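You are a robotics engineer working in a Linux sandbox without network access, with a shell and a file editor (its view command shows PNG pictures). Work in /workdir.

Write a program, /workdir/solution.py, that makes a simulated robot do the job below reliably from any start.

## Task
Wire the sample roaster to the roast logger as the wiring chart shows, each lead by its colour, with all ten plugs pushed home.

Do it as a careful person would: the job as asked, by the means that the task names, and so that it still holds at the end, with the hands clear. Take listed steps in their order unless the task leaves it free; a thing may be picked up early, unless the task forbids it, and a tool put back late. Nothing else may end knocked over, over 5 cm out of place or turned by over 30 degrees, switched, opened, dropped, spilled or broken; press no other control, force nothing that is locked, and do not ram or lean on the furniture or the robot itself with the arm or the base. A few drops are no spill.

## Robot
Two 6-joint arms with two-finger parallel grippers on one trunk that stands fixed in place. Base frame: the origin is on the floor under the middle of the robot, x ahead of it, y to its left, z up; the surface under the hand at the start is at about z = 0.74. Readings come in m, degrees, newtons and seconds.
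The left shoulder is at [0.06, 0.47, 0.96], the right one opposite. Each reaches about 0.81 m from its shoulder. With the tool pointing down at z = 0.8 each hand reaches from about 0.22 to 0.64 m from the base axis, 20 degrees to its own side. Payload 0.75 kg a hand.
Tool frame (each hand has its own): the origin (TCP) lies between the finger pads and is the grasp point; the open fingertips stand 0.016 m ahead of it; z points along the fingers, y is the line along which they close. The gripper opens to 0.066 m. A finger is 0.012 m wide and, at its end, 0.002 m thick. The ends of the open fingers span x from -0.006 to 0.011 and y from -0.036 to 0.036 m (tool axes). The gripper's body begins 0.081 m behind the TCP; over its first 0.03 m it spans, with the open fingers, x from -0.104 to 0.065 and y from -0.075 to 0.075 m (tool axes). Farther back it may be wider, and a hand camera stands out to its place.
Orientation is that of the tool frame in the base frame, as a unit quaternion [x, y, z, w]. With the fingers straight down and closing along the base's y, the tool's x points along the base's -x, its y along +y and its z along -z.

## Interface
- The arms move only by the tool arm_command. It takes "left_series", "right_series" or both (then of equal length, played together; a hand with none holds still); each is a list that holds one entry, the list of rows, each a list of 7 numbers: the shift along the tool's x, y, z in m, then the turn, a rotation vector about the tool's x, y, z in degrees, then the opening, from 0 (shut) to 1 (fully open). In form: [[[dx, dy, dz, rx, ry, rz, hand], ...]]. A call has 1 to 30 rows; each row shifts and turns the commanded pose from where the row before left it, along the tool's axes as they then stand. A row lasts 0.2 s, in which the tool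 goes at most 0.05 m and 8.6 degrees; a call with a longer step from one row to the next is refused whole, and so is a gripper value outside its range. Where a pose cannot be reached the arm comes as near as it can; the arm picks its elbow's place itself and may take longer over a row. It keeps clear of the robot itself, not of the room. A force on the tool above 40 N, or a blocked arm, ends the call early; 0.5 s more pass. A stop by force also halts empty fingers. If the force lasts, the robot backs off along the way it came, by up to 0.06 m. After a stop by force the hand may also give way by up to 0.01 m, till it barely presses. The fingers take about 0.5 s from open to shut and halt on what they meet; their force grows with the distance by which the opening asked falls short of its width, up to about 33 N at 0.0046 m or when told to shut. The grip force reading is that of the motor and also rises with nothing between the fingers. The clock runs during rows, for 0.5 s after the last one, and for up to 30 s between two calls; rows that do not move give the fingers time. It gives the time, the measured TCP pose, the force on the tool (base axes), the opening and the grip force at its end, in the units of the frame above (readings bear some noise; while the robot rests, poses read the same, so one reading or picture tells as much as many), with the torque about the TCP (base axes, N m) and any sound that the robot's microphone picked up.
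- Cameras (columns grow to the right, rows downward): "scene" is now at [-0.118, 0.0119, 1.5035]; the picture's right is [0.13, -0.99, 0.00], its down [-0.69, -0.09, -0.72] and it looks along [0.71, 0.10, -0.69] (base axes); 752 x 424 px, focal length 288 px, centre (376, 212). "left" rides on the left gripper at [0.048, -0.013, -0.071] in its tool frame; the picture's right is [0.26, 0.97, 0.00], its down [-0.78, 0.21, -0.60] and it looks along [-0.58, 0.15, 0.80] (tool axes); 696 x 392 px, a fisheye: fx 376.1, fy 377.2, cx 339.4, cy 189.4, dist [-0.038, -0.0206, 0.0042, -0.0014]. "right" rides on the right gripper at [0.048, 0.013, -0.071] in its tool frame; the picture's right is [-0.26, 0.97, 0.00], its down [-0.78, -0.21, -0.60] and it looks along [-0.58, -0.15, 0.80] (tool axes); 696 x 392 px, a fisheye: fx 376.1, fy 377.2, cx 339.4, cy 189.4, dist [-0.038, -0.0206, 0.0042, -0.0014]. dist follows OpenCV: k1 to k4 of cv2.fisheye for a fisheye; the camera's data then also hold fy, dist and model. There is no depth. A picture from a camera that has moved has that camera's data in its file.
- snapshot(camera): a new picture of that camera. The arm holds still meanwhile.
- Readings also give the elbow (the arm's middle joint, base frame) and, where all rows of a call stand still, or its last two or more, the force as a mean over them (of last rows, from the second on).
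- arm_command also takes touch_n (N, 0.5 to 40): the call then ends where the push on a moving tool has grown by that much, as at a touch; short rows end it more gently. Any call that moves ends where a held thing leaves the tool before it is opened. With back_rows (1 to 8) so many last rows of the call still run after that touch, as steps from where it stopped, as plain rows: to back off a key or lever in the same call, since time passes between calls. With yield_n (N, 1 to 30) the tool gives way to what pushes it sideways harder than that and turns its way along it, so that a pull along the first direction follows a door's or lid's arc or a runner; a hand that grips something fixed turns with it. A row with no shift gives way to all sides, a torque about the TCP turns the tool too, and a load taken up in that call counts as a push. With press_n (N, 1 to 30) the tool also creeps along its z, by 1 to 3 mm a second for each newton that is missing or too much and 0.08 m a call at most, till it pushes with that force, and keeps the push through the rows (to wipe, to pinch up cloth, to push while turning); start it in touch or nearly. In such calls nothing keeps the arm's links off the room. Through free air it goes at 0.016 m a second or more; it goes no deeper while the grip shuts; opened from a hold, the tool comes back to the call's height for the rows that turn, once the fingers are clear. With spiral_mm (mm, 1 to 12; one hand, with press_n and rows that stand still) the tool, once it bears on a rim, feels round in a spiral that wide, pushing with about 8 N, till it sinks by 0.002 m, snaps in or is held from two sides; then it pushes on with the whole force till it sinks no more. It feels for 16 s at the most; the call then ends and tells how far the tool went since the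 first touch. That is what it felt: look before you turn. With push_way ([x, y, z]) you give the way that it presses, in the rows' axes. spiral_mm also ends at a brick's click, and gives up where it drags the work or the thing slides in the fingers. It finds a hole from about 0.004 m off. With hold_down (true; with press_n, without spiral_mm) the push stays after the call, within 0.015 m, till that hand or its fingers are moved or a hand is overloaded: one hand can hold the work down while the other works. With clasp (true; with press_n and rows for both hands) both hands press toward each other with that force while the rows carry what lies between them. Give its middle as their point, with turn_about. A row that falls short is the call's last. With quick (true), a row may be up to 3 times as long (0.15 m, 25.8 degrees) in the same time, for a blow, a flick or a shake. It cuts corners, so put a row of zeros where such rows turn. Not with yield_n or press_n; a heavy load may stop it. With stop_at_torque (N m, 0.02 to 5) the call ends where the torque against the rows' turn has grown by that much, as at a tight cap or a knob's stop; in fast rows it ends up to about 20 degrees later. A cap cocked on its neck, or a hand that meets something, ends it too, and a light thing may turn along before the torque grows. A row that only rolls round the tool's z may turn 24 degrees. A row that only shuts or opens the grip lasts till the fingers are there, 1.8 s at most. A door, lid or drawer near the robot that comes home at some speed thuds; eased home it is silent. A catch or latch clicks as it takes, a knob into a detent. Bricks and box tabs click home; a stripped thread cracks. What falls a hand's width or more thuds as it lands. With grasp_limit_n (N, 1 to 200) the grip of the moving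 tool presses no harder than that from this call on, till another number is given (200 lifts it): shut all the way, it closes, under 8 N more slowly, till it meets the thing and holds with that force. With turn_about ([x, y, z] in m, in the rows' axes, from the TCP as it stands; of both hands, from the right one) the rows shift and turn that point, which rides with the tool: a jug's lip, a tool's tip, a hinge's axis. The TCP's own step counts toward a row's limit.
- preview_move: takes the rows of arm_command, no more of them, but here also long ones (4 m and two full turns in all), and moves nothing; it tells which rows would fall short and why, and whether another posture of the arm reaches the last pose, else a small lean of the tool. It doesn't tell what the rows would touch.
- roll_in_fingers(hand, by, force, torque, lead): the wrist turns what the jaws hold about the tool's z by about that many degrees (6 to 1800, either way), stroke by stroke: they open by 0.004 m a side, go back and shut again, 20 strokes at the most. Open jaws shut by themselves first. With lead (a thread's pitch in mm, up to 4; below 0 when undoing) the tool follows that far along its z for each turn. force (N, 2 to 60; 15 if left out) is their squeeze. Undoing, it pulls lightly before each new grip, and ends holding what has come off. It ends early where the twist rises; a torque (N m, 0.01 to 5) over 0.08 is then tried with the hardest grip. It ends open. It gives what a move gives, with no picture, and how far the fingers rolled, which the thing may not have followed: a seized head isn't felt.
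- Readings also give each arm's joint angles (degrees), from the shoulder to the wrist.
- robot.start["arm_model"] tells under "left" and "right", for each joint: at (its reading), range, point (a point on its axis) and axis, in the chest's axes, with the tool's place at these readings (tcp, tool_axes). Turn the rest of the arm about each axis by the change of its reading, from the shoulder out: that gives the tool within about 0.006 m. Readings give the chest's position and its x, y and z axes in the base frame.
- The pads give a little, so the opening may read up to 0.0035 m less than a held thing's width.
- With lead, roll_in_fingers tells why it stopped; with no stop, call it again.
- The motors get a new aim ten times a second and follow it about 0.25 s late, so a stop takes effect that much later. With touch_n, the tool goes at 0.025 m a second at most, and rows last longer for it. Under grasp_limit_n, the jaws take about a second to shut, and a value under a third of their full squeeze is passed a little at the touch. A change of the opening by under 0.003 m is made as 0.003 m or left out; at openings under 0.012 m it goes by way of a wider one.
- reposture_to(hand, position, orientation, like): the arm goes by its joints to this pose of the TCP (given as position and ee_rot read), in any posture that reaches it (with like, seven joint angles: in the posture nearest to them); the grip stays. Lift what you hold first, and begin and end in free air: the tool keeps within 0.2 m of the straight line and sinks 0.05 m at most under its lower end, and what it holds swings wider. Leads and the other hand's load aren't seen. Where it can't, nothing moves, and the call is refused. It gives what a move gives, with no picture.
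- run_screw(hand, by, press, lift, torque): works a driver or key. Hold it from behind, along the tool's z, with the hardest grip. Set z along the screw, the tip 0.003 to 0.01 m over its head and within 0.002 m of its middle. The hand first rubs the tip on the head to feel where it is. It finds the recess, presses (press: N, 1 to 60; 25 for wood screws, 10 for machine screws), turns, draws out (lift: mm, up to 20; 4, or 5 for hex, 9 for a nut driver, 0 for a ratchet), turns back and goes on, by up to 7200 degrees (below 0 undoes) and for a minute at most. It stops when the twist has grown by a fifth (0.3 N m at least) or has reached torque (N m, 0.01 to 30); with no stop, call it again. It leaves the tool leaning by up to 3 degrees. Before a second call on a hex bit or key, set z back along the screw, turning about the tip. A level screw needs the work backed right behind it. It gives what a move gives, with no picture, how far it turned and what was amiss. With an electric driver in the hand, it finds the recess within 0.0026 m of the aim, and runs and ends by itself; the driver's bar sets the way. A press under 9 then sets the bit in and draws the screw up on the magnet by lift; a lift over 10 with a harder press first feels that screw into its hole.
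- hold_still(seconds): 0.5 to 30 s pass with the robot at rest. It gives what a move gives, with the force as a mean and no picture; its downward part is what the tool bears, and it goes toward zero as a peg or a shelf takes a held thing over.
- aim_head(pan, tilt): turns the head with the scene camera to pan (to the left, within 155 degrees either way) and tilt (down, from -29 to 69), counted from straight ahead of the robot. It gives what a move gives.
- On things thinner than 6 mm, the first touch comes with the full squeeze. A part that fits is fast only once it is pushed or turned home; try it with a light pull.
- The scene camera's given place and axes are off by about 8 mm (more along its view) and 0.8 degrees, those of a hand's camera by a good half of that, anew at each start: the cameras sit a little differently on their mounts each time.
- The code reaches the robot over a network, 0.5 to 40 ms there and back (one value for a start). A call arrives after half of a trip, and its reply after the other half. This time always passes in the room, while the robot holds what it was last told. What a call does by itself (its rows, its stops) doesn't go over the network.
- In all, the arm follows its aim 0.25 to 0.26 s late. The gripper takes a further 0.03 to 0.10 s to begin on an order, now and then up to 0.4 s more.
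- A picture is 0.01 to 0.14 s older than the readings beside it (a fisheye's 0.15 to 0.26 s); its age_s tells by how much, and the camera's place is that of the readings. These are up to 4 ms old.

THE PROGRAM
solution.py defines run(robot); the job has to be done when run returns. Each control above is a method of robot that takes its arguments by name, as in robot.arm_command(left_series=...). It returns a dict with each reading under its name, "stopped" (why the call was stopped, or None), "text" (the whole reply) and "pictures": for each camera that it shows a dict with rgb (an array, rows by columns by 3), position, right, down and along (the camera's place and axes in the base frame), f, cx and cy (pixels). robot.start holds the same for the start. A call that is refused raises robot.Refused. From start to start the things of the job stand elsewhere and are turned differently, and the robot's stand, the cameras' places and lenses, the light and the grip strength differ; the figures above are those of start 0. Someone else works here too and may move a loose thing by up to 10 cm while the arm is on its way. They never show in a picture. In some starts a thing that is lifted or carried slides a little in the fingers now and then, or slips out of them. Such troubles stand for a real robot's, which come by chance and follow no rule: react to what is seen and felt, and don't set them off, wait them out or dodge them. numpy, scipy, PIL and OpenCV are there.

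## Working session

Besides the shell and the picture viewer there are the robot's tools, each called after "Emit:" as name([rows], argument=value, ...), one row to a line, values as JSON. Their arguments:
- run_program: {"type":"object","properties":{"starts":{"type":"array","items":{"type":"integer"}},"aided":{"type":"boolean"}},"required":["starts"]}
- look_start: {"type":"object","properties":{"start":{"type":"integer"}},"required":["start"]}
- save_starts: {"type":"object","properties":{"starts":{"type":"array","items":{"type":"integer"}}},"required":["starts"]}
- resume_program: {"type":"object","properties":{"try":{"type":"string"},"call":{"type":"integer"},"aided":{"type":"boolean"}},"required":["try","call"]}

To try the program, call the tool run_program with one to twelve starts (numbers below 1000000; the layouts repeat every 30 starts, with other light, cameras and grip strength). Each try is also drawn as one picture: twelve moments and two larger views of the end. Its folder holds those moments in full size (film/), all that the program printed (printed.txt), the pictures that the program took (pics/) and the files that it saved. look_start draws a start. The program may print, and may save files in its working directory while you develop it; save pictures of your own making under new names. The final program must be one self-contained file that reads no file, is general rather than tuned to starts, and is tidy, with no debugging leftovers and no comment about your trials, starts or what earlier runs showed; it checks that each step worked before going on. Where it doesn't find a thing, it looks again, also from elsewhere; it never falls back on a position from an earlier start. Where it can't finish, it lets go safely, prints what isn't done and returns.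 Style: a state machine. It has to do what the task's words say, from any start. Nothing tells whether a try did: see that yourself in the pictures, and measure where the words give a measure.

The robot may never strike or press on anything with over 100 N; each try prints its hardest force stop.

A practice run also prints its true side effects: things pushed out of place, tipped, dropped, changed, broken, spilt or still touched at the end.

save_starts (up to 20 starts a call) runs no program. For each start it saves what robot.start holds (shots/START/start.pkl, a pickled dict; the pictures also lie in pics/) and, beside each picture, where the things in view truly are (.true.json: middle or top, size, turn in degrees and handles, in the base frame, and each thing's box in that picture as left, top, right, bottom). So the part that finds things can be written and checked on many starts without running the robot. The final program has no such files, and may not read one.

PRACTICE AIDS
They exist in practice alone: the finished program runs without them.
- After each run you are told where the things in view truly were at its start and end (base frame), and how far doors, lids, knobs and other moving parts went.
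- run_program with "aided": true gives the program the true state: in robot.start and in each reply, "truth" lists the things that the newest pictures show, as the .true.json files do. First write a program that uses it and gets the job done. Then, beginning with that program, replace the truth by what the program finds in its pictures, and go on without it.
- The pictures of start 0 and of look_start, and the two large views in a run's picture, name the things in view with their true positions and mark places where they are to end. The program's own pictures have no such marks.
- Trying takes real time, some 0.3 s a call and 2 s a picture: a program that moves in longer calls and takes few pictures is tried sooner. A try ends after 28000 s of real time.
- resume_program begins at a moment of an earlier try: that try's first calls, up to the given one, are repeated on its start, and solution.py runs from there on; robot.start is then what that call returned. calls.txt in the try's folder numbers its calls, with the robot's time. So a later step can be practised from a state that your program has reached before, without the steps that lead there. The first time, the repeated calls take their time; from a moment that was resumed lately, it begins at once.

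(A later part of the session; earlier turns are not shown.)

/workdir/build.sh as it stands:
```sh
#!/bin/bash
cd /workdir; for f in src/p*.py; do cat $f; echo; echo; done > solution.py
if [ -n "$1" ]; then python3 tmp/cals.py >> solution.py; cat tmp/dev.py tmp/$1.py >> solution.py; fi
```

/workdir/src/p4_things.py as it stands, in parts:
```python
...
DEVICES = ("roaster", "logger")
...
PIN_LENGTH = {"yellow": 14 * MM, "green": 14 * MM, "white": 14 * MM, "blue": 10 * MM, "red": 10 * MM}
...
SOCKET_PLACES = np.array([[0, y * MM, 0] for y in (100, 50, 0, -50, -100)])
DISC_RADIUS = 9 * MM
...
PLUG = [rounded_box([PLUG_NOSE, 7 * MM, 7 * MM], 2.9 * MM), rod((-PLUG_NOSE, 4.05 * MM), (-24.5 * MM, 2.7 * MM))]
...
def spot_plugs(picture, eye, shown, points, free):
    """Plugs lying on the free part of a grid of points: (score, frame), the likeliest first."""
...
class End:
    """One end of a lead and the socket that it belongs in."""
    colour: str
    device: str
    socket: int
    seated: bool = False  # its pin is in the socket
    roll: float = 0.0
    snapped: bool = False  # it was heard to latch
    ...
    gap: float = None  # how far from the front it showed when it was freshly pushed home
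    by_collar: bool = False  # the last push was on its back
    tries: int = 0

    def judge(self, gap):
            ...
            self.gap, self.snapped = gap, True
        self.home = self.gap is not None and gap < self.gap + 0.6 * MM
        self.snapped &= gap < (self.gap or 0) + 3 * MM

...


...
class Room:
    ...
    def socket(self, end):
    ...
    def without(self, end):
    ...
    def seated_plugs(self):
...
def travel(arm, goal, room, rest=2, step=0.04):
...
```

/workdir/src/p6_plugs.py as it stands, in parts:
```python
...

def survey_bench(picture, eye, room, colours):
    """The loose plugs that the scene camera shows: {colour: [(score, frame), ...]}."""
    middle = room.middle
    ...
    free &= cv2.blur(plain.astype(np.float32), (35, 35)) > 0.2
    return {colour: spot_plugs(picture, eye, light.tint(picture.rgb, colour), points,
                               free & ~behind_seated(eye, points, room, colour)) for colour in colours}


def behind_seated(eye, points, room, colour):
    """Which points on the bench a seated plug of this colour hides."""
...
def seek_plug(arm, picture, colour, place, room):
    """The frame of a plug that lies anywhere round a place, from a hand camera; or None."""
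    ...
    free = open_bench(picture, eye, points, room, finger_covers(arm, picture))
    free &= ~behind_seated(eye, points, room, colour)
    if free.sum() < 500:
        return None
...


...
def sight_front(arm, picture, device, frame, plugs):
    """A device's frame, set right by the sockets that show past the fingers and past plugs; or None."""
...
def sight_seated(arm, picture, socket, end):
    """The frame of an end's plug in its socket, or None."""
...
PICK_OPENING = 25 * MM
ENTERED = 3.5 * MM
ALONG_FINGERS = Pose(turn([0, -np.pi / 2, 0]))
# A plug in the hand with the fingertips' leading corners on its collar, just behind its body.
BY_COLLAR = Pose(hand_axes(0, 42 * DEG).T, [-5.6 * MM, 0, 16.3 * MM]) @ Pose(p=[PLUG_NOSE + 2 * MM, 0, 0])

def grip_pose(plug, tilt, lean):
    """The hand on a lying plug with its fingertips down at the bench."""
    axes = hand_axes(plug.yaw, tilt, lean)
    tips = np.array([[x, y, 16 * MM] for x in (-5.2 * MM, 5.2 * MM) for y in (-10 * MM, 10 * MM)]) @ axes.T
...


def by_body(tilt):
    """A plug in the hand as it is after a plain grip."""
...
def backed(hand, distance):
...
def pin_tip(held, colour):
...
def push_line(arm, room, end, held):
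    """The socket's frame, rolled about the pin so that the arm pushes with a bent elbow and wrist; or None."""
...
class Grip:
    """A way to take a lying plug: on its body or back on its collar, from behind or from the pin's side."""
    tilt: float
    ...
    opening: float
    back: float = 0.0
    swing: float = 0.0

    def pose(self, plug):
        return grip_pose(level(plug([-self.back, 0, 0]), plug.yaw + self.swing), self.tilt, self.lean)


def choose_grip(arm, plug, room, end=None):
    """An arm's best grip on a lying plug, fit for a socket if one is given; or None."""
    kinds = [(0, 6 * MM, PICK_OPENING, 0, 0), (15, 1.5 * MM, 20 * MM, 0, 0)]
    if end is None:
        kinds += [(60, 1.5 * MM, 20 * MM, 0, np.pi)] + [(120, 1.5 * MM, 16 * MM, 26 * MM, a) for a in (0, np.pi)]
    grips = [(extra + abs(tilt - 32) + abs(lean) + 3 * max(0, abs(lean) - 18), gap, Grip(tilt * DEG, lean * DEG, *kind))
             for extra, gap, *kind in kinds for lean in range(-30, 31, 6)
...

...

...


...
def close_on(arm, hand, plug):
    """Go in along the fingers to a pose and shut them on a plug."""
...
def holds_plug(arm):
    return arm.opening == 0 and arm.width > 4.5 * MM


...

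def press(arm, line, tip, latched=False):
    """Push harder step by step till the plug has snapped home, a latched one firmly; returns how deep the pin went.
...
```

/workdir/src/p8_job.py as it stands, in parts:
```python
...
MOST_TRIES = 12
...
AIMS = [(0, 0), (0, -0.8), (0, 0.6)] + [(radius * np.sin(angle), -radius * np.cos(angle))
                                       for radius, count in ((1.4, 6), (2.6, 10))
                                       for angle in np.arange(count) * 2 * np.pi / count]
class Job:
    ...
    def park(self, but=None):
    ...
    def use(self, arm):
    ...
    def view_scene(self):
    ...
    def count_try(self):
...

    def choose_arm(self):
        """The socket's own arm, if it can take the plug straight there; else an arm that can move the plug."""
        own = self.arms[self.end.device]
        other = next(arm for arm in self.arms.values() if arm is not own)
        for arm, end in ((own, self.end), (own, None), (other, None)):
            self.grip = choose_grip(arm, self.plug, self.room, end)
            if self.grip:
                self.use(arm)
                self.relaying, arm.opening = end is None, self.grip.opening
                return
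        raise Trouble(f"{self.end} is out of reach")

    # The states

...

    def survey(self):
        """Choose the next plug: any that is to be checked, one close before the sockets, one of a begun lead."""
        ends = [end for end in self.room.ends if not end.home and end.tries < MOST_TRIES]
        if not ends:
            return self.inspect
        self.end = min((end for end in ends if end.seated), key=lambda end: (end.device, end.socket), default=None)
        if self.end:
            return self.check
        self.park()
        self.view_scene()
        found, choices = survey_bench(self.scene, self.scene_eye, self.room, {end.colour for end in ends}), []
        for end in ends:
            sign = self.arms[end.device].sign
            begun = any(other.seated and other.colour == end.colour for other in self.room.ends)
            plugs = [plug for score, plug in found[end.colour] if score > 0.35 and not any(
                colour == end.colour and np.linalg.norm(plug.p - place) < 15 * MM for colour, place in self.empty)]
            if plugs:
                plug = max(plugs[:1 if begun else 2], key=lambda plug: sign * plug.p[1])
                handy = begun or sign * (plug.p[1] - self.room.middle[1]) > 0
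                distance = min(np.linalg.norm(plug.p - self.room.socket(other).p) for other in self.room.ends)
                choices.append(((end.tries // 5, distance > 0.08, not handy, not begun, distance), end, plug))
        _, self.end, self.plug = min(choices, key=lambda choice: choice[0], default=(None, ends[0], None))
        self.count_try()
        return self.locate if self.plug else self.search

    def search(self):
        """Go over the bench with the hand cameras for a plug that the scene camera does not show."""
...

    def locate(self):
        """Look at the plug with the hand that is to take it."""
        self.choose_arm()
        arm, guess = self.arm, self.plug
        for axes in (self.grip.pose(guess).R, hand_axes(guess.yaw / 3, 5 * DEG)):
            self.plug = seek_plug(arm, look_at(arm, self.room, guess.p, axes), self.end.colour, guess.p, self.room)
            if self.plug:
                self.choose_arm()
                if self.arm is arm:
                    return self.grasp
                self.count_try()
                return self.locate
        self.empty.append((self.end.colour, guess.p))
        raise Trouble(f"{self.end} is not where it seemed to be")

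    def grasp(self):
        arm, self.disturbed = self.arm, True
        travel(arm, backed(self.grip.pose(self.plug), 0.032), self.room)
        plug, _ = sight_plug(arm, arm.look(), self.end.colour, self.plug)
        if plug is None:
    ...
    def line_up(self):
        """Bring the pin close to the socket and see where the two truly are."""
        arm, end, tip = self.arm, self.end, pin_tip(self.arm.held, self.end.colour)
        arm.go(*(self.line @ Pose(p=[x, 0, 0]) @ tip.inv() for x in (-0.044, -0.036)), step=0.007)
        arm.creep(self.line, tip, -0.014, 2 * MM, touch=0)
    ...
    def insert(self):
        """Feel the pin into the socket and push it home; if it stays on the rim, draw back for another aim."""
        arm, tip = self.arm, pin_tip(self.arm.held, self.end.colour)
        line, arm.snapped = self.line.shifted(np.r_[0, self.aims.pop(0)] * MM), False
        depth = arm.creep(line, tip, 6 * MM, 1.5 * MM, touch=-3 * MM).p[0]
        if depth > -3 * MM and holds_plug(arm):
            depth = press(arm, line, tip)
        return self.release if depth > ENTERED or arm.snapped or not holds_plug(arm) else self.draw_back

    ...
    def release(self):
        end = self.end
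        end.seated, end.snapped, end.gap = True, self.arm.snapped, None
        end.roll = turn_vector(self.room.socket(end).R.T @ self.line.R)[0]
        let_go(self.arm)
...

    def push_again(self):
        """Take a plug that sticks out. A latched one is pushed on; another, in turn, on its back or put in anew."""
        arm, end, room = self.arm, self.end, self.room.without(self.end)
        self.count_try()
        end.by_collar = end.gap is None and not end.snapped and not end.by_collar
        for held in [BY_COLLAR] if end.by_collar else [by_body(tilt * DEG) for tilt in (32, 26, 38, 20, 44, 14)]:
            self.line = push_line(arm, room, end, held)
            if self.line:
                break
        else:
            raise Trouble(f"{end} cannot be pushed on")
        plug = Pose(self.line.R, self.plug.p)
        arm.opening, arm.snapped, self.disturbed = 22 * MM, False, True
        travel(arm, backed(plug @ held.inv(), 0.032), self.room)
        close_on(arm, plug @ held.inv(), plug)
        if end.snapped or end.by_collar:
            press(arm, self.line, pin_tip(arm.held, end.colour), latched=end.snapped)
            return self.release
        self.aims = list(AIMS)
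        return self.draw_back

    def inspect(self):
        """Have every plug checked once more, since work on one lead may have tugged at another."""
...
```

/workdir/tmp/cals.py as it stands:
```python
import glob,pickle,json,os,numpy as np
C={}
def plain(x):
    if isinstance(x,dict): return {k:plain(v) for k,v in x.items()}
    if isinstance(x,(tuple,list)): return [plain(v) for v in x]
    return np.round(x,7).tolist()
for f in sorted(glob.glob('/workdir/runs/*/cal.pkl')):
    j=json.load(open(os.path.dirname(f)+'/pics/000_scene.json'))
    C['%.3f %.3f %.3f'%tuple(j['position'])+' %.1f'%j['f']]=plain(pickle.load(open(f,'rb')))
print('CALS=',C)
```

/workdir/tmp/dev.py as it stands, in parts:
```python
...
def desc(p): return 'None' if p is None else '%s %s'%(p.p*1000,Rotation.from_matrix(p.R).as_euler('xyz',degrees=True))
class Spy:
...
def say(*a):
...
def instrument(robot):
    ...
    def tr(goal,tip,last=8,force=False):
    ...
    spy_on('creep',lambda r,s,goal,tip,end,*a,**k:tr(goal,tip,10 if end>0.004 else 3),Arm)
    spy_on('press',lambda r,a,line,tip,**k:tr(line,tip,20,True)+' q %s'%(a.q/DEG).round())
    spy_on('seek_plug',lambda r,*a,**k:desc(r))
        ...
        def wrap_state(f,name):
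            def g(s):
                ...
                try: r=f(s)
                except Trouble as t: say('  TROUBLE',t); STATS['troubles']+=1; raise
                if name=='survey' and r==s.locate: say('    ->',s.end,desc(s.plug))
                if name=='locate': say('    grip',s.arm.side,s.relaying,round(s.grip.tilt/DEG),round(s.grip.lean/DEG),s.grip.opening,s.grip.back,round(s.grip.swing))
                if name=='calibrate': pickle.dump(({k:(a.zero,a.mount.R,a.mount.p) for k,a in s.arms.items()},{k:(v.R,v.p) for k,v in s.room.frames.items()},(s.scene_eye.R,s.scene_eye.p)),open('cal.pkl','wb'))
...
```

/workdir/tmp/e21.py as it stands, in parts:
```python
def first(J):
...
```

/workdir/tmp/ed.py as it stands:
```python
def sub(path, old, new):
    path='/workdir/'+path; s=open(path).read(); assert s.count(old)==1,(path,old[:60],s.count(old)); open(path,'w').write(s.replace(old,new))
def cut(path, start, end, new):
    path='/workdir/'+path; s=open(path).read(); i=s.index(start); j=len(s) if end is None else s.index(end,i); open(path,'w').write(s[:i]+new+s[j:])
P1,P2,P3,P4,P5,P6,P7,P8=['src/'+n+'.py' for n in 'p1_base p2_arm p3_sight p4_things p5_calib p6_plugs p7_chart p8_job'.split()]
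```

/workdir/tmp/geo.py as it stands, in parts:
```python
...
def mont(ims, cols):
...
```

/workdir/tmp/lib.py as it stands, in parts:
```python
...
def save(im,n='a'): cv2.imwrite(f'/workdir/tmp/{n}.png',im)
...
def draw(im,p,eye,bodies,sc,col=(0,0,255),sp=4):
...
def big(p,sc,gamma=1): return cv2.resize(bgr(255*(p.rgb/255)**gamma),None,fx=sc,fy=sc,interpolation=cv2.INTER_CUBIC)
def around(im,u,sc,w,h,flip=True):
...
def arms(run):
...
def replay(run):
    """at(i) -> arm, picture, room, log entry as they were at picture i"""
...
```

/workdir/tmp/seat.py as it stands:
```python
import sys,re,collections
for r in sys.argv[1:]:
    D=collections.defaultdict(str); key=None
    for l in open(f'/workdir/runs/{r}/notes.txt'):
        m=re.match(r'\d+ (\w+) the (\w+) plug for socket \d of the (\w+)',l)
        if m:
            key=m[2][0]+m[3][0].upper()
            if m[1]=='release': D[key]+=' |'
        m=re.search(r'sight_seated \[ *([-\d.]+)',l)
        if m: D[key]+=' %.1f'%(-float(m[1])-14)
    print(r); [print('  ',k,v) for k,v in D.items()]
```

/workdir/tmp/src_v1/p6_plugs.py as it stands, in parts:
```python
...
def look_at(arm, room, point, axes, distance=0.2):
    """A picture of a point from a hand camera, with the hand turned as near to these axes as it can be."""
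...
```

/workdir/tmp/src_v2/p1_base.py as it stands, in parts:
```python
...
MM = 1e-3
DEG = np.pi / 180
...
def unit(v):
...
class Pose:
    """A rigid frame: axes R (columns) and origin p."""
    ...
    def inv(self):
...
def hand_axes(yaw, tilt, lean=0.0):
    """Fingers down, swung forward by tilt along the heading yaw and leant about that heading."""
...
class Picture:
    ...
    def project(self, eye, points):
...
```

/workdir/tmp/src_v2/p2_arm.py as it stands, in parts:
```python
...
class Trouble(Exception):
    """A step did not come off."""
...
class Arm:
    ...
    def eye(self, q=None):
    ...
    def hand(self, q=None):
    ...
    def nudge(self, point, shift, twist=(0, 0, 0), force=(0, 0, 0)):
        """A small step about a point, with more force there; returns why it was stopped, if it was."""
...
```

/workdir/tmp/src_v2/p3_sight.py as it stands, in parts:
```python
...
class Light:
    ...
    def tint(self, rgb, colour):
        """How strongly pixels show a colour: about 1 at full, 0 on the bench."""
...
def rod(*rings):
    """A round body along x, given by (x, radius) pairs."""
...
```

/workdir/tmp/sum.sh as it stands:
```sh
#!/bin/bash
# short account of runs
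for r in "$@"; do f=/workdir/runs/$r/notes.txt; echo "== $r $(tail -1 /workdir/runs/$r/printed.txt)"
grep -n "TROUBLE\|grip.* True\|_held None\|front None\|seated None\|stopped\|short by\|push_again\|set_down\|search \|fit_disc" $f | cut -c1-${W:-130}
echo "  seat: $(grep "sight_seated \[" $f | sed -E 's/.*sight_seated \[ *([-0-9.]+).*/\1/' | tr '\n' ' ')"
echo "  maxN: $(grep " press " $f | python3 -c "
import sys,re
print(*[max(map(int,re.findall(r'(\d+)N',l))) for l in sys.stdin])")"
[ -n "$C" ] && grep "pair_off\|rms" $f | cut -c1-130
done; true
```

```bash
cd /workdir/tmp && cat > x.py <<'EOF'
from ed import *
sub(P4,'''    by_collar: bool = False  # the last push was on its back
''','''    pushes: int = 0
''')
sub(P4,'self.gap + 0.6 * MM','self.gap + MM')
cut(P6,"# A plug in the hand with the fingertips' leading corners","\n\ndef grip_pose","")
sub(P6,'''    """A way to take a lying plug: on its body or back on its collar, from behind or from the pin's side."""''',
'''    """A way to take a lying plug: on its body or back on its cord, from behind or from the pin's side."""''')
sub(P6,'''    back: float = 0.0
    swing: float = 0.0
''','''    swing: float = 0.0
    back: float = 0.0
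    aside: float = 0.0
''')
sub(P6,"plug([-self.back, 0, 0])","plug([-self.back, self.aside, 0])")
cut(P6,"    kinds = [(0, 6 * MM","    grips = [","""    kinds = [(0, 6 * MM, PICK_OPENING), (15, 1.5 * MM, 20 * MM)]
    if end is None:
        kinds.append((60, 1.5 * MM, 20 * MM, np.pi))
        kinds += [(100 + back + 5 * abs(aside), MM, 16 * MM, swing, back * MM, aside * MM)
                  for swing in (0, np.pi) for back in (27, 45) for aside in (0, -4, 4)]
""")
sub(P6,"arm.width > 4.5 * MM","arm.width > 1.8 * MM")
cut(P6,"def press(",None,'''def press(arm, line, tip, pin, vigour=0.5, latched=False):
    """Push harder step by step till the plug has snapped home, a latched one firmly; returns how deep the pin went.

    The push points from the middle of the grip at the pin, so that the plug does not tip in the fingers.
    Vigour scales the last steps. A pin that stays on the socket's rim, or a plug that slides in the grip, ends it early.
    """
    off, gain, arm.snapped = line.inv() @ arm.hand() @ tip, 0.0, arm.snapped or latched
    across, way = off.p[1:], unit(line(off.p) - arm.hand()([0, 0, arm.held.p[2] / 2 + 4 * MM]))
    for step in range(24):
        snapped = arm.snapped
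        size = np.interp(np.linalg.norm(arm.force), (26, 34), (1, vigour))
        shift = line.R @ [0.4 * MM + gain, *(0.5 * (across - off.p[1:]))]
        stopped = arm.nudge(line(off.p), size * shift, force=2.5 * size * way)
        before, off = off, line.inv() @ arm.hand() @ tip
        gain = 0 if arm.snapped else np.clip(off.p[0] - before.p[0], 0, 2 * MM)
        on_rim = step >= 2 and off.p[0] < min(0.5 * MM * (step + 1), ENTERED)
        done = (snapped and not latched) or (arm.snapped and np.linalg.norm(arm.force) > 28)
        if stopped or done or on_rim or off.p[0] > pin + 7 * MM:
            break
    if stopped and arm.snapped and not latched:
        return press(arm, line, tip, pin, latched=True)
    return off.p[0]
''')
sub(P8,'''            depth = press(arm, line, tip)
''','''            depth = press(arm, line, tip, PIN_LENGTH[end.colour], vigour=min(0.5 + end.pushes, 2.5))
''')
sub(P8,'''        arm, tip = self.arm, pin_tip(self.arm.held, self.end.colour)
        line, arm.snapped''','''        arm, end, tip = self.arm, self.end, pin_tip(self.arm.held, self.end.colour)
        line, arm.snapped''')
sub(P8,'''        end.seated, end.snapped, end.gap = True, self.arm.snapped, None
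''','''        end.seated, end.snapped, end.gap, end.pushes = True, self.arm.snapped, None, end.pushes + 1
''')
cut(P8,'''    def push_again(self):''','''    def inspect(self):''','''    def push_again(self):
        """Take a plug that sticks out: push it on if it is still latched, else put it in anew."""
        arm, end, room = self.arm, self.end, self.room.without(self.end)
        self.count_try()
        for held in (by_body(tilt * DEG) for tilt in (32, 26, 38, 20, 44, 14)):
            self.line = push_line(arm, room, end, held)
            if self.line:
                break
        else:
            raise Trouble(f"{end} cannot be pushed on")
        plug = Pose(self.line.R, self.plug.p)
        arm.opening, self.aims, self.disturbed = 22 * MM, list(AIMS), True
        travel(arm, backed(plug @ held.inv(), 0.032), self.room)
        close_on(arm, plug @ held.inv(), plug)
        if not end.snapped:
            return self.draw_back
        press(arm, self.line, pin_tip(arm.held, end.colour), PIN_LENGTH[end.colour], latched=True)
        return self.release

''')
cut(P8,'''    def choose_arm(self):''','''    # The states''','''    def choose_arm(self):
        """The socket's own arm, if it can take the plug straight there; else an arm that can move the plug."""
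        own = self.arms[self.end.device]
        other = next(arm for arm in self.arms.values() if arm is not own)
        for arm, end in ((own, self.end), (own, None), (other, None)):
            self.grip, self.relaying = choose_grip(arm, self.plug, self.room, end), end is None
            if self.grip:
                arm.opening = self.grip.opening
                return arm
        return own if own.sign * self.plug.p[1] > 0 else other

''')
cut(P8,'''    def survey(self):''','''    def search(self):''','''    def survey(self):
        """Choose the next plug, first any that is to be checked.

        Each device is filled from its inner socket outward, so that no lead gets wound round a seated one.
        """
        room, middle = self.room, self.room.middle[1]
        ends = [end for end in room.ends if not end.home and end.tries < MOST_TRIES]
        if not ends:
            return self.inspect
        self.end = end = min(ends, key=lambda end: (not end.seated, end.tries // 5, DEVICES.index(end.device),
                                                    abs(room.socket(end).p[1] - middle)))
        if end.seated:
            return self.check
        self.count_try()
        self.park()
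        self.view_scene()
        plugs = [plug for score, plug in survey_bench(self.scene, self.scene_eye, room, end.colour) if score > 0.35
                 and not any(other is end and np.linalg.norm(plug.p - place) < 15 * MM for other, place in self.empty)]
        if not any(other.seated and other.colour == end.colour for other in room.ends):
            sign = self.arms[end.device].sign
            plugs = sorted((plug for plug in plugs[:2] if sign * (plug.p[1] - middle) > -0.08),
                           key=lambda plug: -sign * plug.p[1])
        self.plug = plugs[0] if plugs else None
        return self.locate if self.plug else self.search

''')
cut(P8,'''    def locate(self):''','''    def grasp(self):''','''    def locate(self):
        """Look at the plug with the hand that is to take it."""
        arm, guess = self.choose_arm(), self.plug
        self.use(arm)
        aslant = hand_axes(guess.yaw / 3, 5 * DEG)
        for axes in (self.grip.pose(guess).R if self.grip else hand_axes(0, 20 * DEG), aslant):
            self.plug = seek_plug(arm, look_at(arm, self.room, guess.p, axes), self.end.colour, guess.p, self.room)
            if self.plug:
                taker = self.choose_arm()
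                if self.grip is None:
                    raise Trouble(f"{self.end} is out of reach")
                if taker is arm:
                    return self.grasp
                self.count_try()
                return self.locate
        self.empty.append((self.end, guess.p))
        raise Trouble(f"{self.end} is not where it seemed to be")

''')
sub(P6,'''def survey_bench(picture, eye, room, colours):
    """The loose plugs that the scene camera shows: {colour: [(score, frame), ...]}."""''','''def survey_bench(picture, eye, room, colour):
    """The loose plugs of a colour that the scene camera shows: (score, frame), the likeliest first."""''')
sub(P6,'''    return {colour: spot_plugs(picture, eye, light.tint(picture.rgb, colour), points,
                               free & ~behind_seated(eye, points, room, colour)) for colour in colours}''','''    free &= ~behind_seated(eye, points, room, colour)
    return spot_plugs(picture, eye, light.tint(picture.rgb, colour), points, free)''')
sub('tmp/dev.py',"lambda r,a,line,tip,**k:tr(line","lambda r,a,line,tip,*b,**k:tr(line")
sub('tmp/dev.py',"if name=='locate': say(","if name=='locate' and s.grip: say(")
sub('tmp/dev.py',"s.grip.back,round","s.grip.back,s.grip.aside,round")
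EOF
python3 x.py && cd .. && ./build.sh full && python3 -c "import solution" && sed -n '/^PICK_OP/,/^def by_body/p' src/p6_plugs.py
```

```text
PICK_OPENING = 25 * MM
ENTERED = 3.5 * MM
ALONG_FINGERS = Pose(turn([0, -np.pi / 2, 0]))


def grip_pose(plug, tilt, lean):
    """The hand on a lying plug with its fingertips down at the bench."""
    axes = hand_axes(plug.yaw, tilt, lean)
    tips = np.array([[x, y, 16 * MM] for x in (-5.2 * MM, 5.2 * MM) for y in (-10 * MM, 10 * MM)]) @ axes.T
    across = turn(UP * plug.yaw) @ turn([lean, 0, 0])
    hand = Pose(axes, plug.p + across @ [3 * MM, 0, -4 * MM] - axes[:, 2] * 16 * MM)
    floor = plug.p[2] - PLUG_WIDTH / 2
    return hand.shifted(across[:, 2] * max(0, floor - hand.p[2] - tips[:, 2].min()) / across[2, 2])


def by_body(tilt):
```

```bash
cd /workdir && sed -i "s/except Trouble as t: say('  TROUBLE',t);/except Trouble as t: say('  TROUBLE',t,'w%.4f'%s.arm.width,'#%d'%(len(LOG)-1));/" tmp/dev.py && ./build.sh full && python3 -c "import solution"
```

```text
(no output)
```

Emit:
run_program(starts=[48,58,64,65], aided=true)

```text
start 48: the program ran to its end; ended at 1028 s after 754 calls; force stops 0; side effects: none; picture: runs/030_start48/film.png
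truly, at the start (base frame, m): yellow lead middle [0.315, 0.081, 0.743]; yellow plug middle [0.315, 0.384, 0.747], turned 0.0 degrees; yellow plug middle [0.315, -0.222, 0.747], turned 0.0 degrees; green lead middle [0.521, -0.058, 0.743]; green plug middle [0.527, 0.244, 0.747], turned -3.0 degrees; green plug middle [0.539, -0.36, 0.747], turned 12.0 degrees; white lead middle [0.473, 0.026, 0.743]; white plug middle [0.513, 0.326, 0.747], turned -8.0 degrees; white plug middle [0.434, -0.275, 0.747], turned -7.0 degrees; blue lead middle [0.253, -0.042, 0.743]; blue plug middle [0.253, 0.259, 0.747], turned 0.0 degrees; blue plug middle [0.254, -0.343, 0.747], turned 0.0 degrees; red lead middle [0.391, -0.098, 0.743]; red plug middle [0.387, 0.202, 0.747], turned 1.0 degrees; red plug middle [0.394, -0.399, 0.747], turned 1.0 degrees; new ring burr middle [0.376, -0.55, 0.751], turned -90.0 degrees
truly, at the end (base frame, m): yellow lead middle [0.392, 0.112, 0.761]; yellow plug middle [0.524, 0.295, 0.785], turned -90.0 degrees; yellow plug middle [0.524, -0.065, 0.785], turned 90.0 degrees; green lead middle [0.407, 0.019, 0.753]; green plug middle [0.39, 0.255, 0.75], turned -64.0 degrees; green plug middle [0.524, -0.115, 0.785], turned -90.0 degrees; white lead middle [0.378, 0.088, 0.755]; white plug middle [0.524, 0.195, 0.785], turned -90.0 degrees; white plug middle [0.524, -0.015, 0.785], turned 91.0 degrees; blue lead middle [0.392, -0.031, 0.76]; blue plug middle [0.522, 0.145, 0.785], turned -90.0 degrees; blue plug middle [0.522, -0.215, 0.785], turned 89.0 degrees; red lead middle [0.382, -0.062, 0.757]; red plug middle [0.522, 0.095, 0.785], turned -90.0 degrees; red plug middle [0.522, -0.165, 0.785], turned 90.0 degrees; new ring burr middle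 [0.376, -0.55, 0.751], turned -90.0 degrees
grasp: the green plug for socket 2 of the roaster has moved
grasp: the green plug for socket 2 of the roaster has moved
grasp: the green plug for socket 2 of the roaster has moved
locate: the green plug for socket 2 of the roaster is not where it seemed to be
locate: the green plug for socket 2 of the roaster is not where it seemed to be
locate: the green plug for socket 2 of the roaster is not where it seemed to be
locate: the green plug for socket 2 of the roaster is not where it seemed to be
locate: the green plug for socket 2 of the roaster is not where it seemed to be
locate: the green plug for socket 2 of the roaster is not where it seemed to be
locate: the green plug for socket 2 of the roaster is not where it seemed to be
Not done: the green plug for socket 2 of the roaster.
{'pecks': 9, 'snaps': np.int64(9), 'relays': 2, 'troubles': 10, 'again': 0}

start 58: the program ran to its end; ended at 759 s after 640 calls; force stops 1, the hardest at 40 N; side effects: none; picture: runs/030_start58/film.png
truly, at the start (base frame, m): yellow lead middle [0.329, 0.048, 0.743]; yellow plug middle [0.338, 0.351, 0.747], turned -2.0 degrees; yellow plug middle [0.319, -0.255, 0.747], turned -2.0 degrees; green lead middle [0.504, 0.111, 0.743]; green plug middle [0.508, 0.413, 0.747], turned -1.0 degrees; green plug middle [0.501, -0.192, 0.747], turned -1.0 degrees; white lead middle [0.449, 0.073, 0.743]; white plug middle [0.469, 0.375, 0.747], turned -4.0 degrees; white plug middle [0.428, -0.23, 0.747], turned -4.0 degrees; blue lead middle [0.304, 0.153, 0.743]; blue plug middle [0.341, 0.451, 0.747], turned -7.0 degrees; blue plug middle [0.267, -0.146, 0.747], turned -7.0 degrees; red lead middle [0.439,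 0.201, 0.743]; red plug middle [0.497, 0.496, 0.747], turned -10.0 degrees; red plug middle [0.38, -0.094, 0.747], turned -11.0 degrees
truly, at the end (base frame, m): yellow lead middle [0.394, 0.208, 0.757]; yellow plug middle [0.524, 0.395, 0.785], turned -90.0 degrees; yellow plug middle [0.524, 0.035, 0.785], turned 91.0 degrees; green lead middle [0.447, 0.171, 0.755]; green plug middle [0.524, 0.345, 0.785], turned -90.0 degrees; green plug middle [0.524, -0.016, 0.785], turned 92.0 degrees; white lead middle [0.389, 0.14, 0.756]; white plug middle [0.524, 0.295, 0.785], turned -90.0 degrees; white plug middle [0.524, 0.085, 0.785], turned 91.0 degrees; blue lead middle [0.392, 0.074, 0.761]; blue plug middle [0.522, 0.245, 0.785], turned -90.0 degrees; blue plug middle [0.522, -0.115, 0.785], turned 89.0 degrees; red lead middle [0.416, 0.104, 0.759]; red plug middle [0.522, 0.195, 0.785], turned -90.0 degrees; red plug middle [0.522, -0.065, 0.785], turned -71.0 degrees; new ring burr middle [0.376, -0.45, 0.751], turned -90.0 degrees
All ten plugs are home.
{'pecks': 10, 'snaps': np.int64(10), 'relays': 0, 'troubles': 0, 'again': 0}

start 64: the program ran to its end; ended at 800 s after 668 calls; force stops 0; side effects: none; picture: runs/030_start64/film.png
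truly, at the start (base frame, m): yellow lead middle [0.356, 0.159, 0.743]; yellow plug middle [0.337, 0.461, 0.747], turned 3.0 degrees; yellow plug middle [0.374, -0.144, 0.747], turned 3.0 degrees; green lead middle [0.402, 0.004, 0.743]; green plug middle [0.44, 0.304, 0.747], turned -7.0 degrees; green plug middle [0.364, -0.297, 0.747], turned -7.0 degrees; white lead middle [0.315, -0.036, 0.743]; white plug middle [0.31, 0.265, 0.747], turned 9.0 degrees; white plug middle [0.295, -0.338, 0.747], turned -5.0 degrees; blue lead middle [0.25, 0.125, 0.743]; blue plug middle [0.239, 0.425, 0.747], turned 2.0 degrees; blue plug middle [0.262, -0.176, 0.747], turned 2.0 degrees; red lead middle [0.488, 0.038, 0.743]; red plug middle [0.499, 0.338, 0.747], turned -2.0 degrees; red plug middle [0.477, -0.263, 0.747], turned -2.0 degrees
truly, at the end (base frame, m): yellow lead middle [0.393, 0.168, 0.758]; yellow plug middle [0.524, 0.345, 0.785], turned -90.0 degrees; yellow plug middle [0.524, -0.015, 0.785], turned 90.0 degrees; green lead middle [0.398, 0.107, 0.757]; green plug middle [0.524, 0.295, 0.785], turned -90.0 degrees; green plug middle [0.524, -0.065, 0.785], turned 90.0 degrees; white lead middle [0.376, 0.116, 0.758]; white plug middle [0.524, 0.245, 0.785], turned -90.0 degrees; white plug middle [0.524, 0.035, 0.785], turned 91.0 degrees; blue lead middle [0.391, 0.019, 0.761]; blue plug middle [0.522, 0.195, 0.785], turned -90.0 degrees; blue plug middle [0.522, -0.165, 0.785], turned 90.0 degrees; red lead middle [0.393, 0.015, 0.756]; red plug middle [0.522, 0.145, 0.785], turned -90.0 degrees; red plug middle [0.522, -0.115, 0.785], turned 90.0 degrees; new ring burr middle [0.376, -0.5, 0.751], turned -90.0 degrees
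All ten plugs are home.
{'pecks': 10, 'snaps': np.int64(10), 'relays': 0, 'troubles': 0, 'again': 0}

start 65: the program ran to its end; ended at 898 s after 727 calls; force stops 0; side effects: none; picture: runs/030_start65/film.png
truly, at the start (base frame, m): yellow lead middle [0.339, -0.041, 0.743]; yellow plug middle [0.316, 0.261, 0.747], turned 4.0 degrees; yellow plug middle [0.361, -0.343, 0.747], turned 4.0 degrees; green lead middle [0.442, -0.069, 0.743]; green plug middle [0.422, 0.234, 0.747], turned 4.0 degrees; green plug middle [0.462, -0.371, 0.747], turned 4.0 degrees; white lead middle [0.389, -0.041, 0.743]; white plug middle [0.375, 0.262, 0.747], turned 3.0 degrees; white plug middle [0.403, -0.344, 0.747], turned 3.0 degrees; blue lead middle [0.294, 0.108, 0.743]; blue plug middle [0.257, 0.406, 0.747], turned 7.0 degrees; blue plug middle [0.331, -0.191, 0.747], turned 7.0 degrees; red lead middle [0.486, 0.114, 0.743]; red plug middle [0.484, 0.415, 0.747], turned 0.0 degrees; red plug middle [0.488, -0.187, 0.747], turned 0.0 degrees
truly, at the end (base frame, m): yellow lead middle [0.396, 0.097, 0.76]; yellow plug middle [0.524, 0.295, 0.785], turned -90.0 degrees; yellow plug middle [0.524, -0.065, 0.785], turned 90.0 degrees; green lead middle [0.394, 0.059, 0.757]; green plug middle [0.524, 0.245, 0.785], turned -90.0 degrees; green plug middle [0.524, -0.115, 0.785], turned 90.0 degrees; white lead middle [0.394, 0.05, 0.757]; white plug middle [0.524, 0.195, 0.785], turned -90.0 degrees; white plug middle [0.524, -0.015, 0.785], turned 91.0 degrees; blue lead middle [0.397, -0.009, 0.763]; blue plug middle [0.522, 0.145, 0.785], turned -90.0 degrees; blue plug middle [0.522, -0.215, 0.785], turned 90.0 degrees; red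 lead middle [0.395, -0.009, 0.759]; red plug middle [0.522, 0.095, 0.785], turned -90.0 degrees; red plug middle [0.522, -0.165, 0.785], turned 90.0 degrees; new ring burr middle [0.376, -0.55, 0.751], turned -90.0 degrees
All ten plugs are home.
{'pecks': 10, 'snaps': np.int64(10), 'relays': 0, 'troubles': 0, 'again': 2}
```

```bash
cd /workdir; C=1 tmp/sum.sh 030_start58 030_start64 030_start65; grep -n -A14 "survey the white plug for socket 3" runs/030_start48/notes.txt | tail -3 | cut -c1-150;  awk '/-> the green plug for socket 2/{f=1} f' runs/030_start48/notes.txt | head -64 | grep -v "recover\|survey" | cut -c1-170
```

```text
== 030_start58 {'pecks': 10, 'snaps': np.int64(10), 'relays': 0, 'troubles': 0, 'again': 0}
136:     sight_held None #44 0.40 0.40 0.39 0.21 0.26 0.41
145:      TEXT 367 ['heard: snap', 'stopped in row 2 (right hand): the force on the tool passed its limit at 40 N (the readings ar
  seat: -13.3 -13.2 -13.7 -13.6 -13.3 -12.8 -13.8 -13.4 -13.3 -12.8 -13.5 -14. -14.1 -13.8 -12.4 -12.8 -13.5 -13.5 -13.6 -13. 
  maxN: 
     pair_off [0, 1, 2, 3, 4] [95. 90. 92. 95. 97.] [37. 38. 31. 34. 35.] #5
     pair_off [1, 2, 0, 4, 3] [96. 96. 98. 97. 96.] [ 7. 12. 11. 16. 15.] #5
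     pair_off [0, 1, 2, 3, 4] [89. 98. 97. 98. 97.] [40. 29. 28. 47. 45.] #5
== 030_start64 {'pecks': 10, 'snaps': np.int64(10), 'relays': 0, 'troubles': 0, 'again': 0}
144:     sight_front None #60 0.32
151:     sight_front None #61 0.28
  seat: -13.4 -13.9 -14.2 -13.7 -14.3 -13.6 -13.6 -13.9 -13.5 -13. -14. -14.6 -14.5 -14.1 -14.5 -13. -13.3 -13.8 -13.5 -13.2 
  maxN: 29 27 24 23 28 36 30 31 26 27
     roaster [5, 4, 4, 5, 4, 5, 3] rms 0.21 [532.2 242.7 782.5] -0.0 [-0.1  0.4 -0.3  1.   1.   0.7]
     logger [5, 4, 5, 4, 3, 4, 3] rms 0.15 [528.8 -61.1 782.5] 0.4 [-0.   0.1  0.1  1.2  1.2 -1.9]
     pair_off [0, 1, 2, 3, 4] [91. 96. 82. 95. 94.] [34. 42. 25. 35. 34.] #19
     pair_off [1, 2, 0, 4, 3] [98. 97. 97. 97. 98.] [11. 10. 12. 18. 16.] #19
     pair_off [0, 1, 2, 3, 4] [87. 98. 97. 98. 97.] [39. 30. 28. 47. 44.] #19
== 030_start65 {'pecks': 10, 'snaps': np.int64(10), 'relays': 0, 'troubles': 0, 'again': 2}
138:     sight_held None #58 0.52 0.47 0.48 0.22 0.47 0.50
255:639 push_again the red plug for socket 5 of the roaster
271:666 push_again the white plug for socket 3 of the roaster
  seat: -13.5 -14. -13.4 -13.5 -14.3 -13.5 -13.4 -13.9 -13.4 -12.8 -14.6 -14.3 -14.4 -14.5 -14.3 -14. -14.2 -12.9 -13.2 -13.6 -13.5 -12.9 -14.3 -15. -14.5 -14.2 -14.3 -13.6 -13.3 -13.6 -13.4 -13. 
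  maxN: 29 27 22 22 23 27 32 35 31 26 32 28
     roaster [5, 4, 5, 5, 3, 4, 3] rms 0.31 [539.1 199.3 782.6] 0.7 [-0.   0.5 -0.4 -0.9 -0.3  2.2]
     logger [5, 5, 5, 4, 3, 5, 3] rms 0.10 [ 536.4 -111.2  782.5] 0.4 [ 0.1  0.1  0.3  1.  -1.3  3.9]
     pair_off [0, 1, 2, 3, 4] [94. 94. 89. 97. 95.] [32. 39. 26. 33. 29.] #19
     pair_off [1, 2, 0, 4, 3] [97. 97. 97. 96. 97.] [10.  9. 17. 16. 13.] #19
     pair_off [0, 1, 2, 3, 4] [ 85.  89. 100.  90.  93.] [35. 24. 31. 30. 38.] #19
371-747 survey the yellow plug for socket 2 of the logger
372-747 check the green plug for socket 3 of the logger
373-     sight_front [ 533.5 -110.   783. ] #135 1.00
    -> the green plug for socket 2 of the roaster [536. 243. 747.] [   0.    0. -110.]
194 locate the green plug for socket 2 of the roaster
     seek_plug [532.9 246.8 746.4] [-0.7  0.3 87. ] #28 1.00 0.99 0.86 0.86 0.57 0.57
    grip left True 26 30 0.016 0.027 0.0 3
196 grasp the green plug for socket 2 of the roaster
     sight_plug [532.8 248.  745.9] [-0.6 -0.8 87.3] #29 1.00 1.00
     creep 9: (-1.8 -0.0 0.4) (0.1 0.5 0.5) (2.0 -0.4 0.1) #29
     close_on 0.0042 [27.2  0.5 -0.6] [-150.    26.3    0.1] #29
212 set_down the green plug for socket 2 of the roaster
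     choose_spot [400.  209.9 747. ] [  0.   0. -20.] #30
     creep 10: (-2.8 -0.2 -0.6) (-1.4 -0.1 -0.8) (0.6 -0.5 -0.3) #30
    -> the green plug for socket 2 of the roaster [408. 217. 747.] [  0.   0. -10.]
230 locate the green plug for socket 2 of the roaster
     seek_plug None #32 0.45 0.45 0.15 0.13 0.46 0.46
     seek_plug [404.5 215.6 747.2] [ -5.7  -0.  -10.6] #33 0.61 0.61 0.21 0.22 0.26 0.33
    grip left False 32 0 0.025 0.0 0.0 0
234 grasp the green plug for socket 2 of the roaster
     sight_plug [403.7 215.6 748.5] [-21.4   1.3  -9.2] #34 0.77 0.74
     creep 8: (-4.5 -0.5 -0.2) (-2.1 0.4 0.0) (0.4 0.2 0.4) #34
     close_on 0.0174 [ 1.4  0.8 10.5] [-179.8  -31.7 -179.8] #34
248 set_down the green plug for socket 2 of the roaster
     choose_spot [380.  269.9 747. ] [ 0.  0. 50.] #35
     creep 8: (-3.1 0.0 -0.2) (-0.9 -0.4 -0.5) (-0.8 -0.6 -0.3) #35
    -> the green plug for socket 2 of the roaster [390. 273. 747.] [ 0.  0. 50.]
263 locate the green plug for socket 2 of the roaster
     seek_plug None #37 0.54 0.54 0.17 0.17 0.54 0.54
     seek_plug [383.8 268.9 747.2] [ 3.2 -0.2 48.1] #38 0.84 0.83 0.14 0.18 0.28 0.28
    grip left False 32 0 0.025 0.0 0.0 0
267 grasp the green plug for socket 2 of the roaster
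     sight_plug None #39 0.45 0.43
  TROUBLE the green plug for socket 2 of the roaster has moved w0.0264 #39
    -> the green plug for socket 2 of the roaster [390. 273. 747.] [ 0.  0. 50.]
274 locate the green plug for socket 2 of the roaster
     seek_plug None #41 0.46 0.46 0.38 0.38 0.46 0.46
     seek_plug [383.3 268.9 747.3] [ 4.  -0.4 47.7] #42 0.82 0.82 0.11 0.14 0.36 0.36
    grip left False 32 0 0.025 0.0 0.0 0
278 grasp the green plug for socket 2 of the roaster
     sight_plug None #43 0.58 0.60
  TROUBLE the green plug for socket 2 of the roaster has moved w0.0264 #43
    -> the green plug for socket 2 of the roaster [390. 273. 747.] [ 0.  0. 50.]
285 locate the green plug for socket 2 of the roaster
     seek_plug None #45 0.49 0.49 0.39 0.39 0.49 0.49
     seek_plug [383.4 268.6 747.3] [ 4.9 -0.4 47.5] #46 0.80 0.86 0.13 0.14 0.18 0.15
    grip left False 32 0 0.025 0.0 0.0 0
289 grasp the green plug for socket 2 of the roaster
     sight_plug None #47 0.35 0.37
  TROUBLE the green plug for socket 2 of the roaster has moved w0.0264 #47
    -> the yellow plug for socket 1 of the roaster [330. 389. 747.] [ 0.  0. 85.]
296 locate the yellow plug for socket 1 of the roaster
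     seek_plug [320.2 384.  746.7] [ 0.6  1.5 91.2] #49 1.00 1.00 0.52 0.52 1.00 1.00
    grip left False 32 0 0.025 0.0 0.0 0
298 grasp the yellow plug for socket 1 of the roaster
     sight_plug [320.5 384.3 746.9] [ 0.3  1.6 90.9] #50 1.00 1.00
     creep 9: (-2.2 -0.2 0.2) (-0.2 -0.5 0.1) (2.5 0.7 -0.1) #50
     close_on 0.0129 [ 0.4 -1.2  8.4] [ 179.9  -32.2 -179.9] #50
     sight_held [-0.4 -0.   9.5] [-178.6  -31.4  178.5] #51 1.00Traceback (most recent call last):
  File "<string>", line 3, in <module>
    print(*[max(map(int,re.findall(r'(\d+)N',l))) for l in sys.stdin])
            ~~~^^^^^^^^^^^^^^^^^^^^^^^^^^^^^^^^^^
ValueError: max() iterable argument is empty
```

```bash
cd /workdir && sed -i 's/max(map(int,re.findall(r.(\\d+)N.,l)))/max(map(int,re.findall(r"(\\d+)N",l)),default=0)/' tmp/sum.sh && sed -i "s/r\"(\\\\d+)N\"/r'(\\\\d+)N'/" tmp/sum.sh && grep -n "default" tmp/sum.sh; python3 tmp/view.py runs/030_start48 30,32,33,34,35,37,38,39,47 100,0,596,392 0.85 3
```

```text
8:print(*[max(map(int,re.findall(r'(\d+)N',l)),default=0) for l in sys.stdin])")"
```

View /workdir/tmp/a.png

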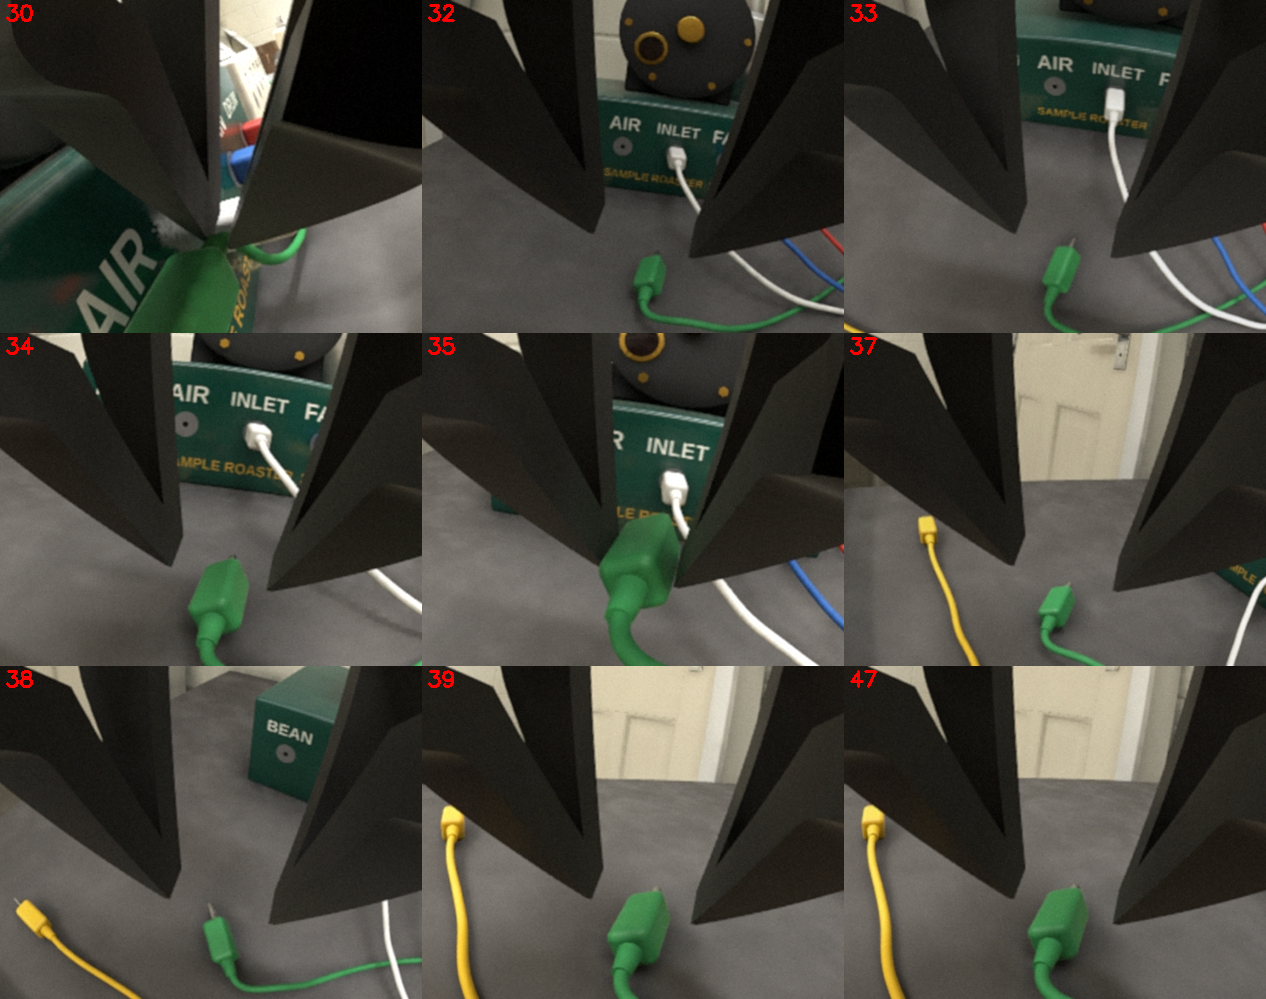

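```bash
cd /workdir && grep -A2 "check the red plug for socket 5\|check the white plug for socket 3" runs/030_start65/notes.txt | grep -v "^--" | cut -c1-150; python3 tmp/seat.py 030_start64 030_start65 030_start58| paste - - - - - - - - - - - | sed 's/\t */; /g'
```

```text
100 check the red plug for socket 5 of the roaster
     sight_front [537.9 199.2 782.3] #26 0.91
     sight_seated [-13.5   0.4   0. ] [-0.9  0.1  0.2] #26 1.00 1.00 1.00 1.00 0.78 0.78
218 check the white plug for socket 3 of the roaster
     sight_front [538.9 199.5 782.3] #40 0.73
     sight_seated [-13.4   0.1   0.1] [-0.9 -0.2  0.4] #40 1.00 1.00 0.80
636 check the red plug for socket 5 of the roaster
     sight_front [538.9 199.5 782.5] #90 0.97
     sight_seated [-14.6   0.5   0. ] [-0.6  0.1  0. ] #90 1.00 1.00 1.00 1.00 0.96 0.96
660 check the red plug for socket 5 of the roaster
     sight_front [538.9 199.6 782.6] #91 1.00
     sight_seated [-14.3   0.4   0. ] [-0.7  0.1  0.4] #91 1.00 1.00 1.00 1.00 0.95 0.95
664 check the white plug for socket 3 of the roaster
     sight_front [539.9 199.5 782.5] #93 1.00
     sight_seated [-14.5   0.3   0.1] [-1.5 -0.4  0.1] #93 1.00 1.00 0.97
687 check the white plug for socket 3 of the roaster
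     sight_front [538.7 200.  781.9] #94 1.00
     sight_seated [-14.3   0.2   0.1] [-2.2 -0.3  0.1] #94 1.00 1.00 0.92
704 check the red plug for socket 5 of the roaster
     sight_front [539.  199.4 782.4] #102 0.96
     sight_seated [-14.3   0.5   0.1] [-1.  -0.   0.3] #102 1.00 1.00 1.00 1.00 0.97 0.97
709 check the white plug for socket 3 of the roaster
     sight_front [539.8 199.6 782.4] #104 1.00
     sight_seated [-14.5   0.2   0.1] [-2.2 -0.3  0.2] #104 1.00 1.00 0.96
030_start64; rR  | -0.6 0.0; bR  | -0.1 0.6; wR  | 0.2 0.5; gR  | -0.3 0.1; yR  | 0.3 0.5; wL  | -0.4 -1.0; yL  | -0.4 -0.7; gL  | -0.1 -0.2; rL  | -0.5 -0.5; bL  | -1.0 -0.8
030_start65; rR  | -0.5 0.6 | 0.3 0.3; bR  | 0.0 0.4 1.0; wR  | -0.6 0.5 | 0.3 0.5; gR  | -0.5 0.0 0.2; yR  | 0.3 0.2 0.3; wL  | -0.5 -1.1 -0.4; yL  | -0.6 -0.8 -0.7; gL  | -0.1 -0.4 -0.4; rL  | -0.6 -0.5 -0.6; bL  | -1.2 -1.1 -1.0
030_start58; rR  | -0.7 -0.5; bR  | -0.8 0.0; wR  | -0.3 0.1; gR  | -0.4 -0.2; yR  | -0.7 -1.6; wL  | -1.2 -1.2; yL  | -0.2 -0.5; gL  | -0.6 -0.5; rL  | -0.7 -0.4; bL  | -1.2 -1.0
```

```bash
cd /workdir && cat > tmp/an61.py <<'EOF'
from lib import *
D,at,E=replay('030_start65'); ims=[]
for i in (26,90,40,93):
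    a,p,room,l=at(i); e=[e for e in room.ends if (e.colour,e.device)==l['end'][:2]][0]
    f=sight_front(a,p,e.device,room.frames[e.device],room.seated_plugs()); s=f@Pose(p=SOCKET_PLACES[e.socket]); pl=sight_seated(a,p,s,e)
    im=big(p,5); draw(im,p,a.eye(),[pl(b) for b in PLUG],5,sp=3); draw(im,p,a.eye(),[f(rod((0,DISC_RADIUS))+k) for k in SOCKET_PLACES],5,(255,0,0),3)
    ims.append(around(im,p.project(a.eye(),s([-0.008,0,0])),5,126,100)); print(i,desc(s.inv()@pl),desc(s.inv()@a.eye()))
save(mont(ims,2))
EOF
cd tmp && python3 an61.py
```

```text
26 [-13.5   0.4   0. ] [-0.9  0.1  0.2] [-133.5  -17.2   94. ] [114.4   7.4 102.5]
90 [-14.6   0.5   0. ] [-0.6  0.1  0. ] [-133.4  -16.2   89.9] [113.8   7.1 102.1]
40 [-13.4   0.1   0.1] [-0.9 -0.2  0.4] [-134.2  -14.2   92.8] [114.4   7.1 102. ]
93 [-14.5   0.3   0.1] [-1.5 -0.4  0.1] [-134.1  -12.6   93.3] [114.2   6.9 102.6]
```

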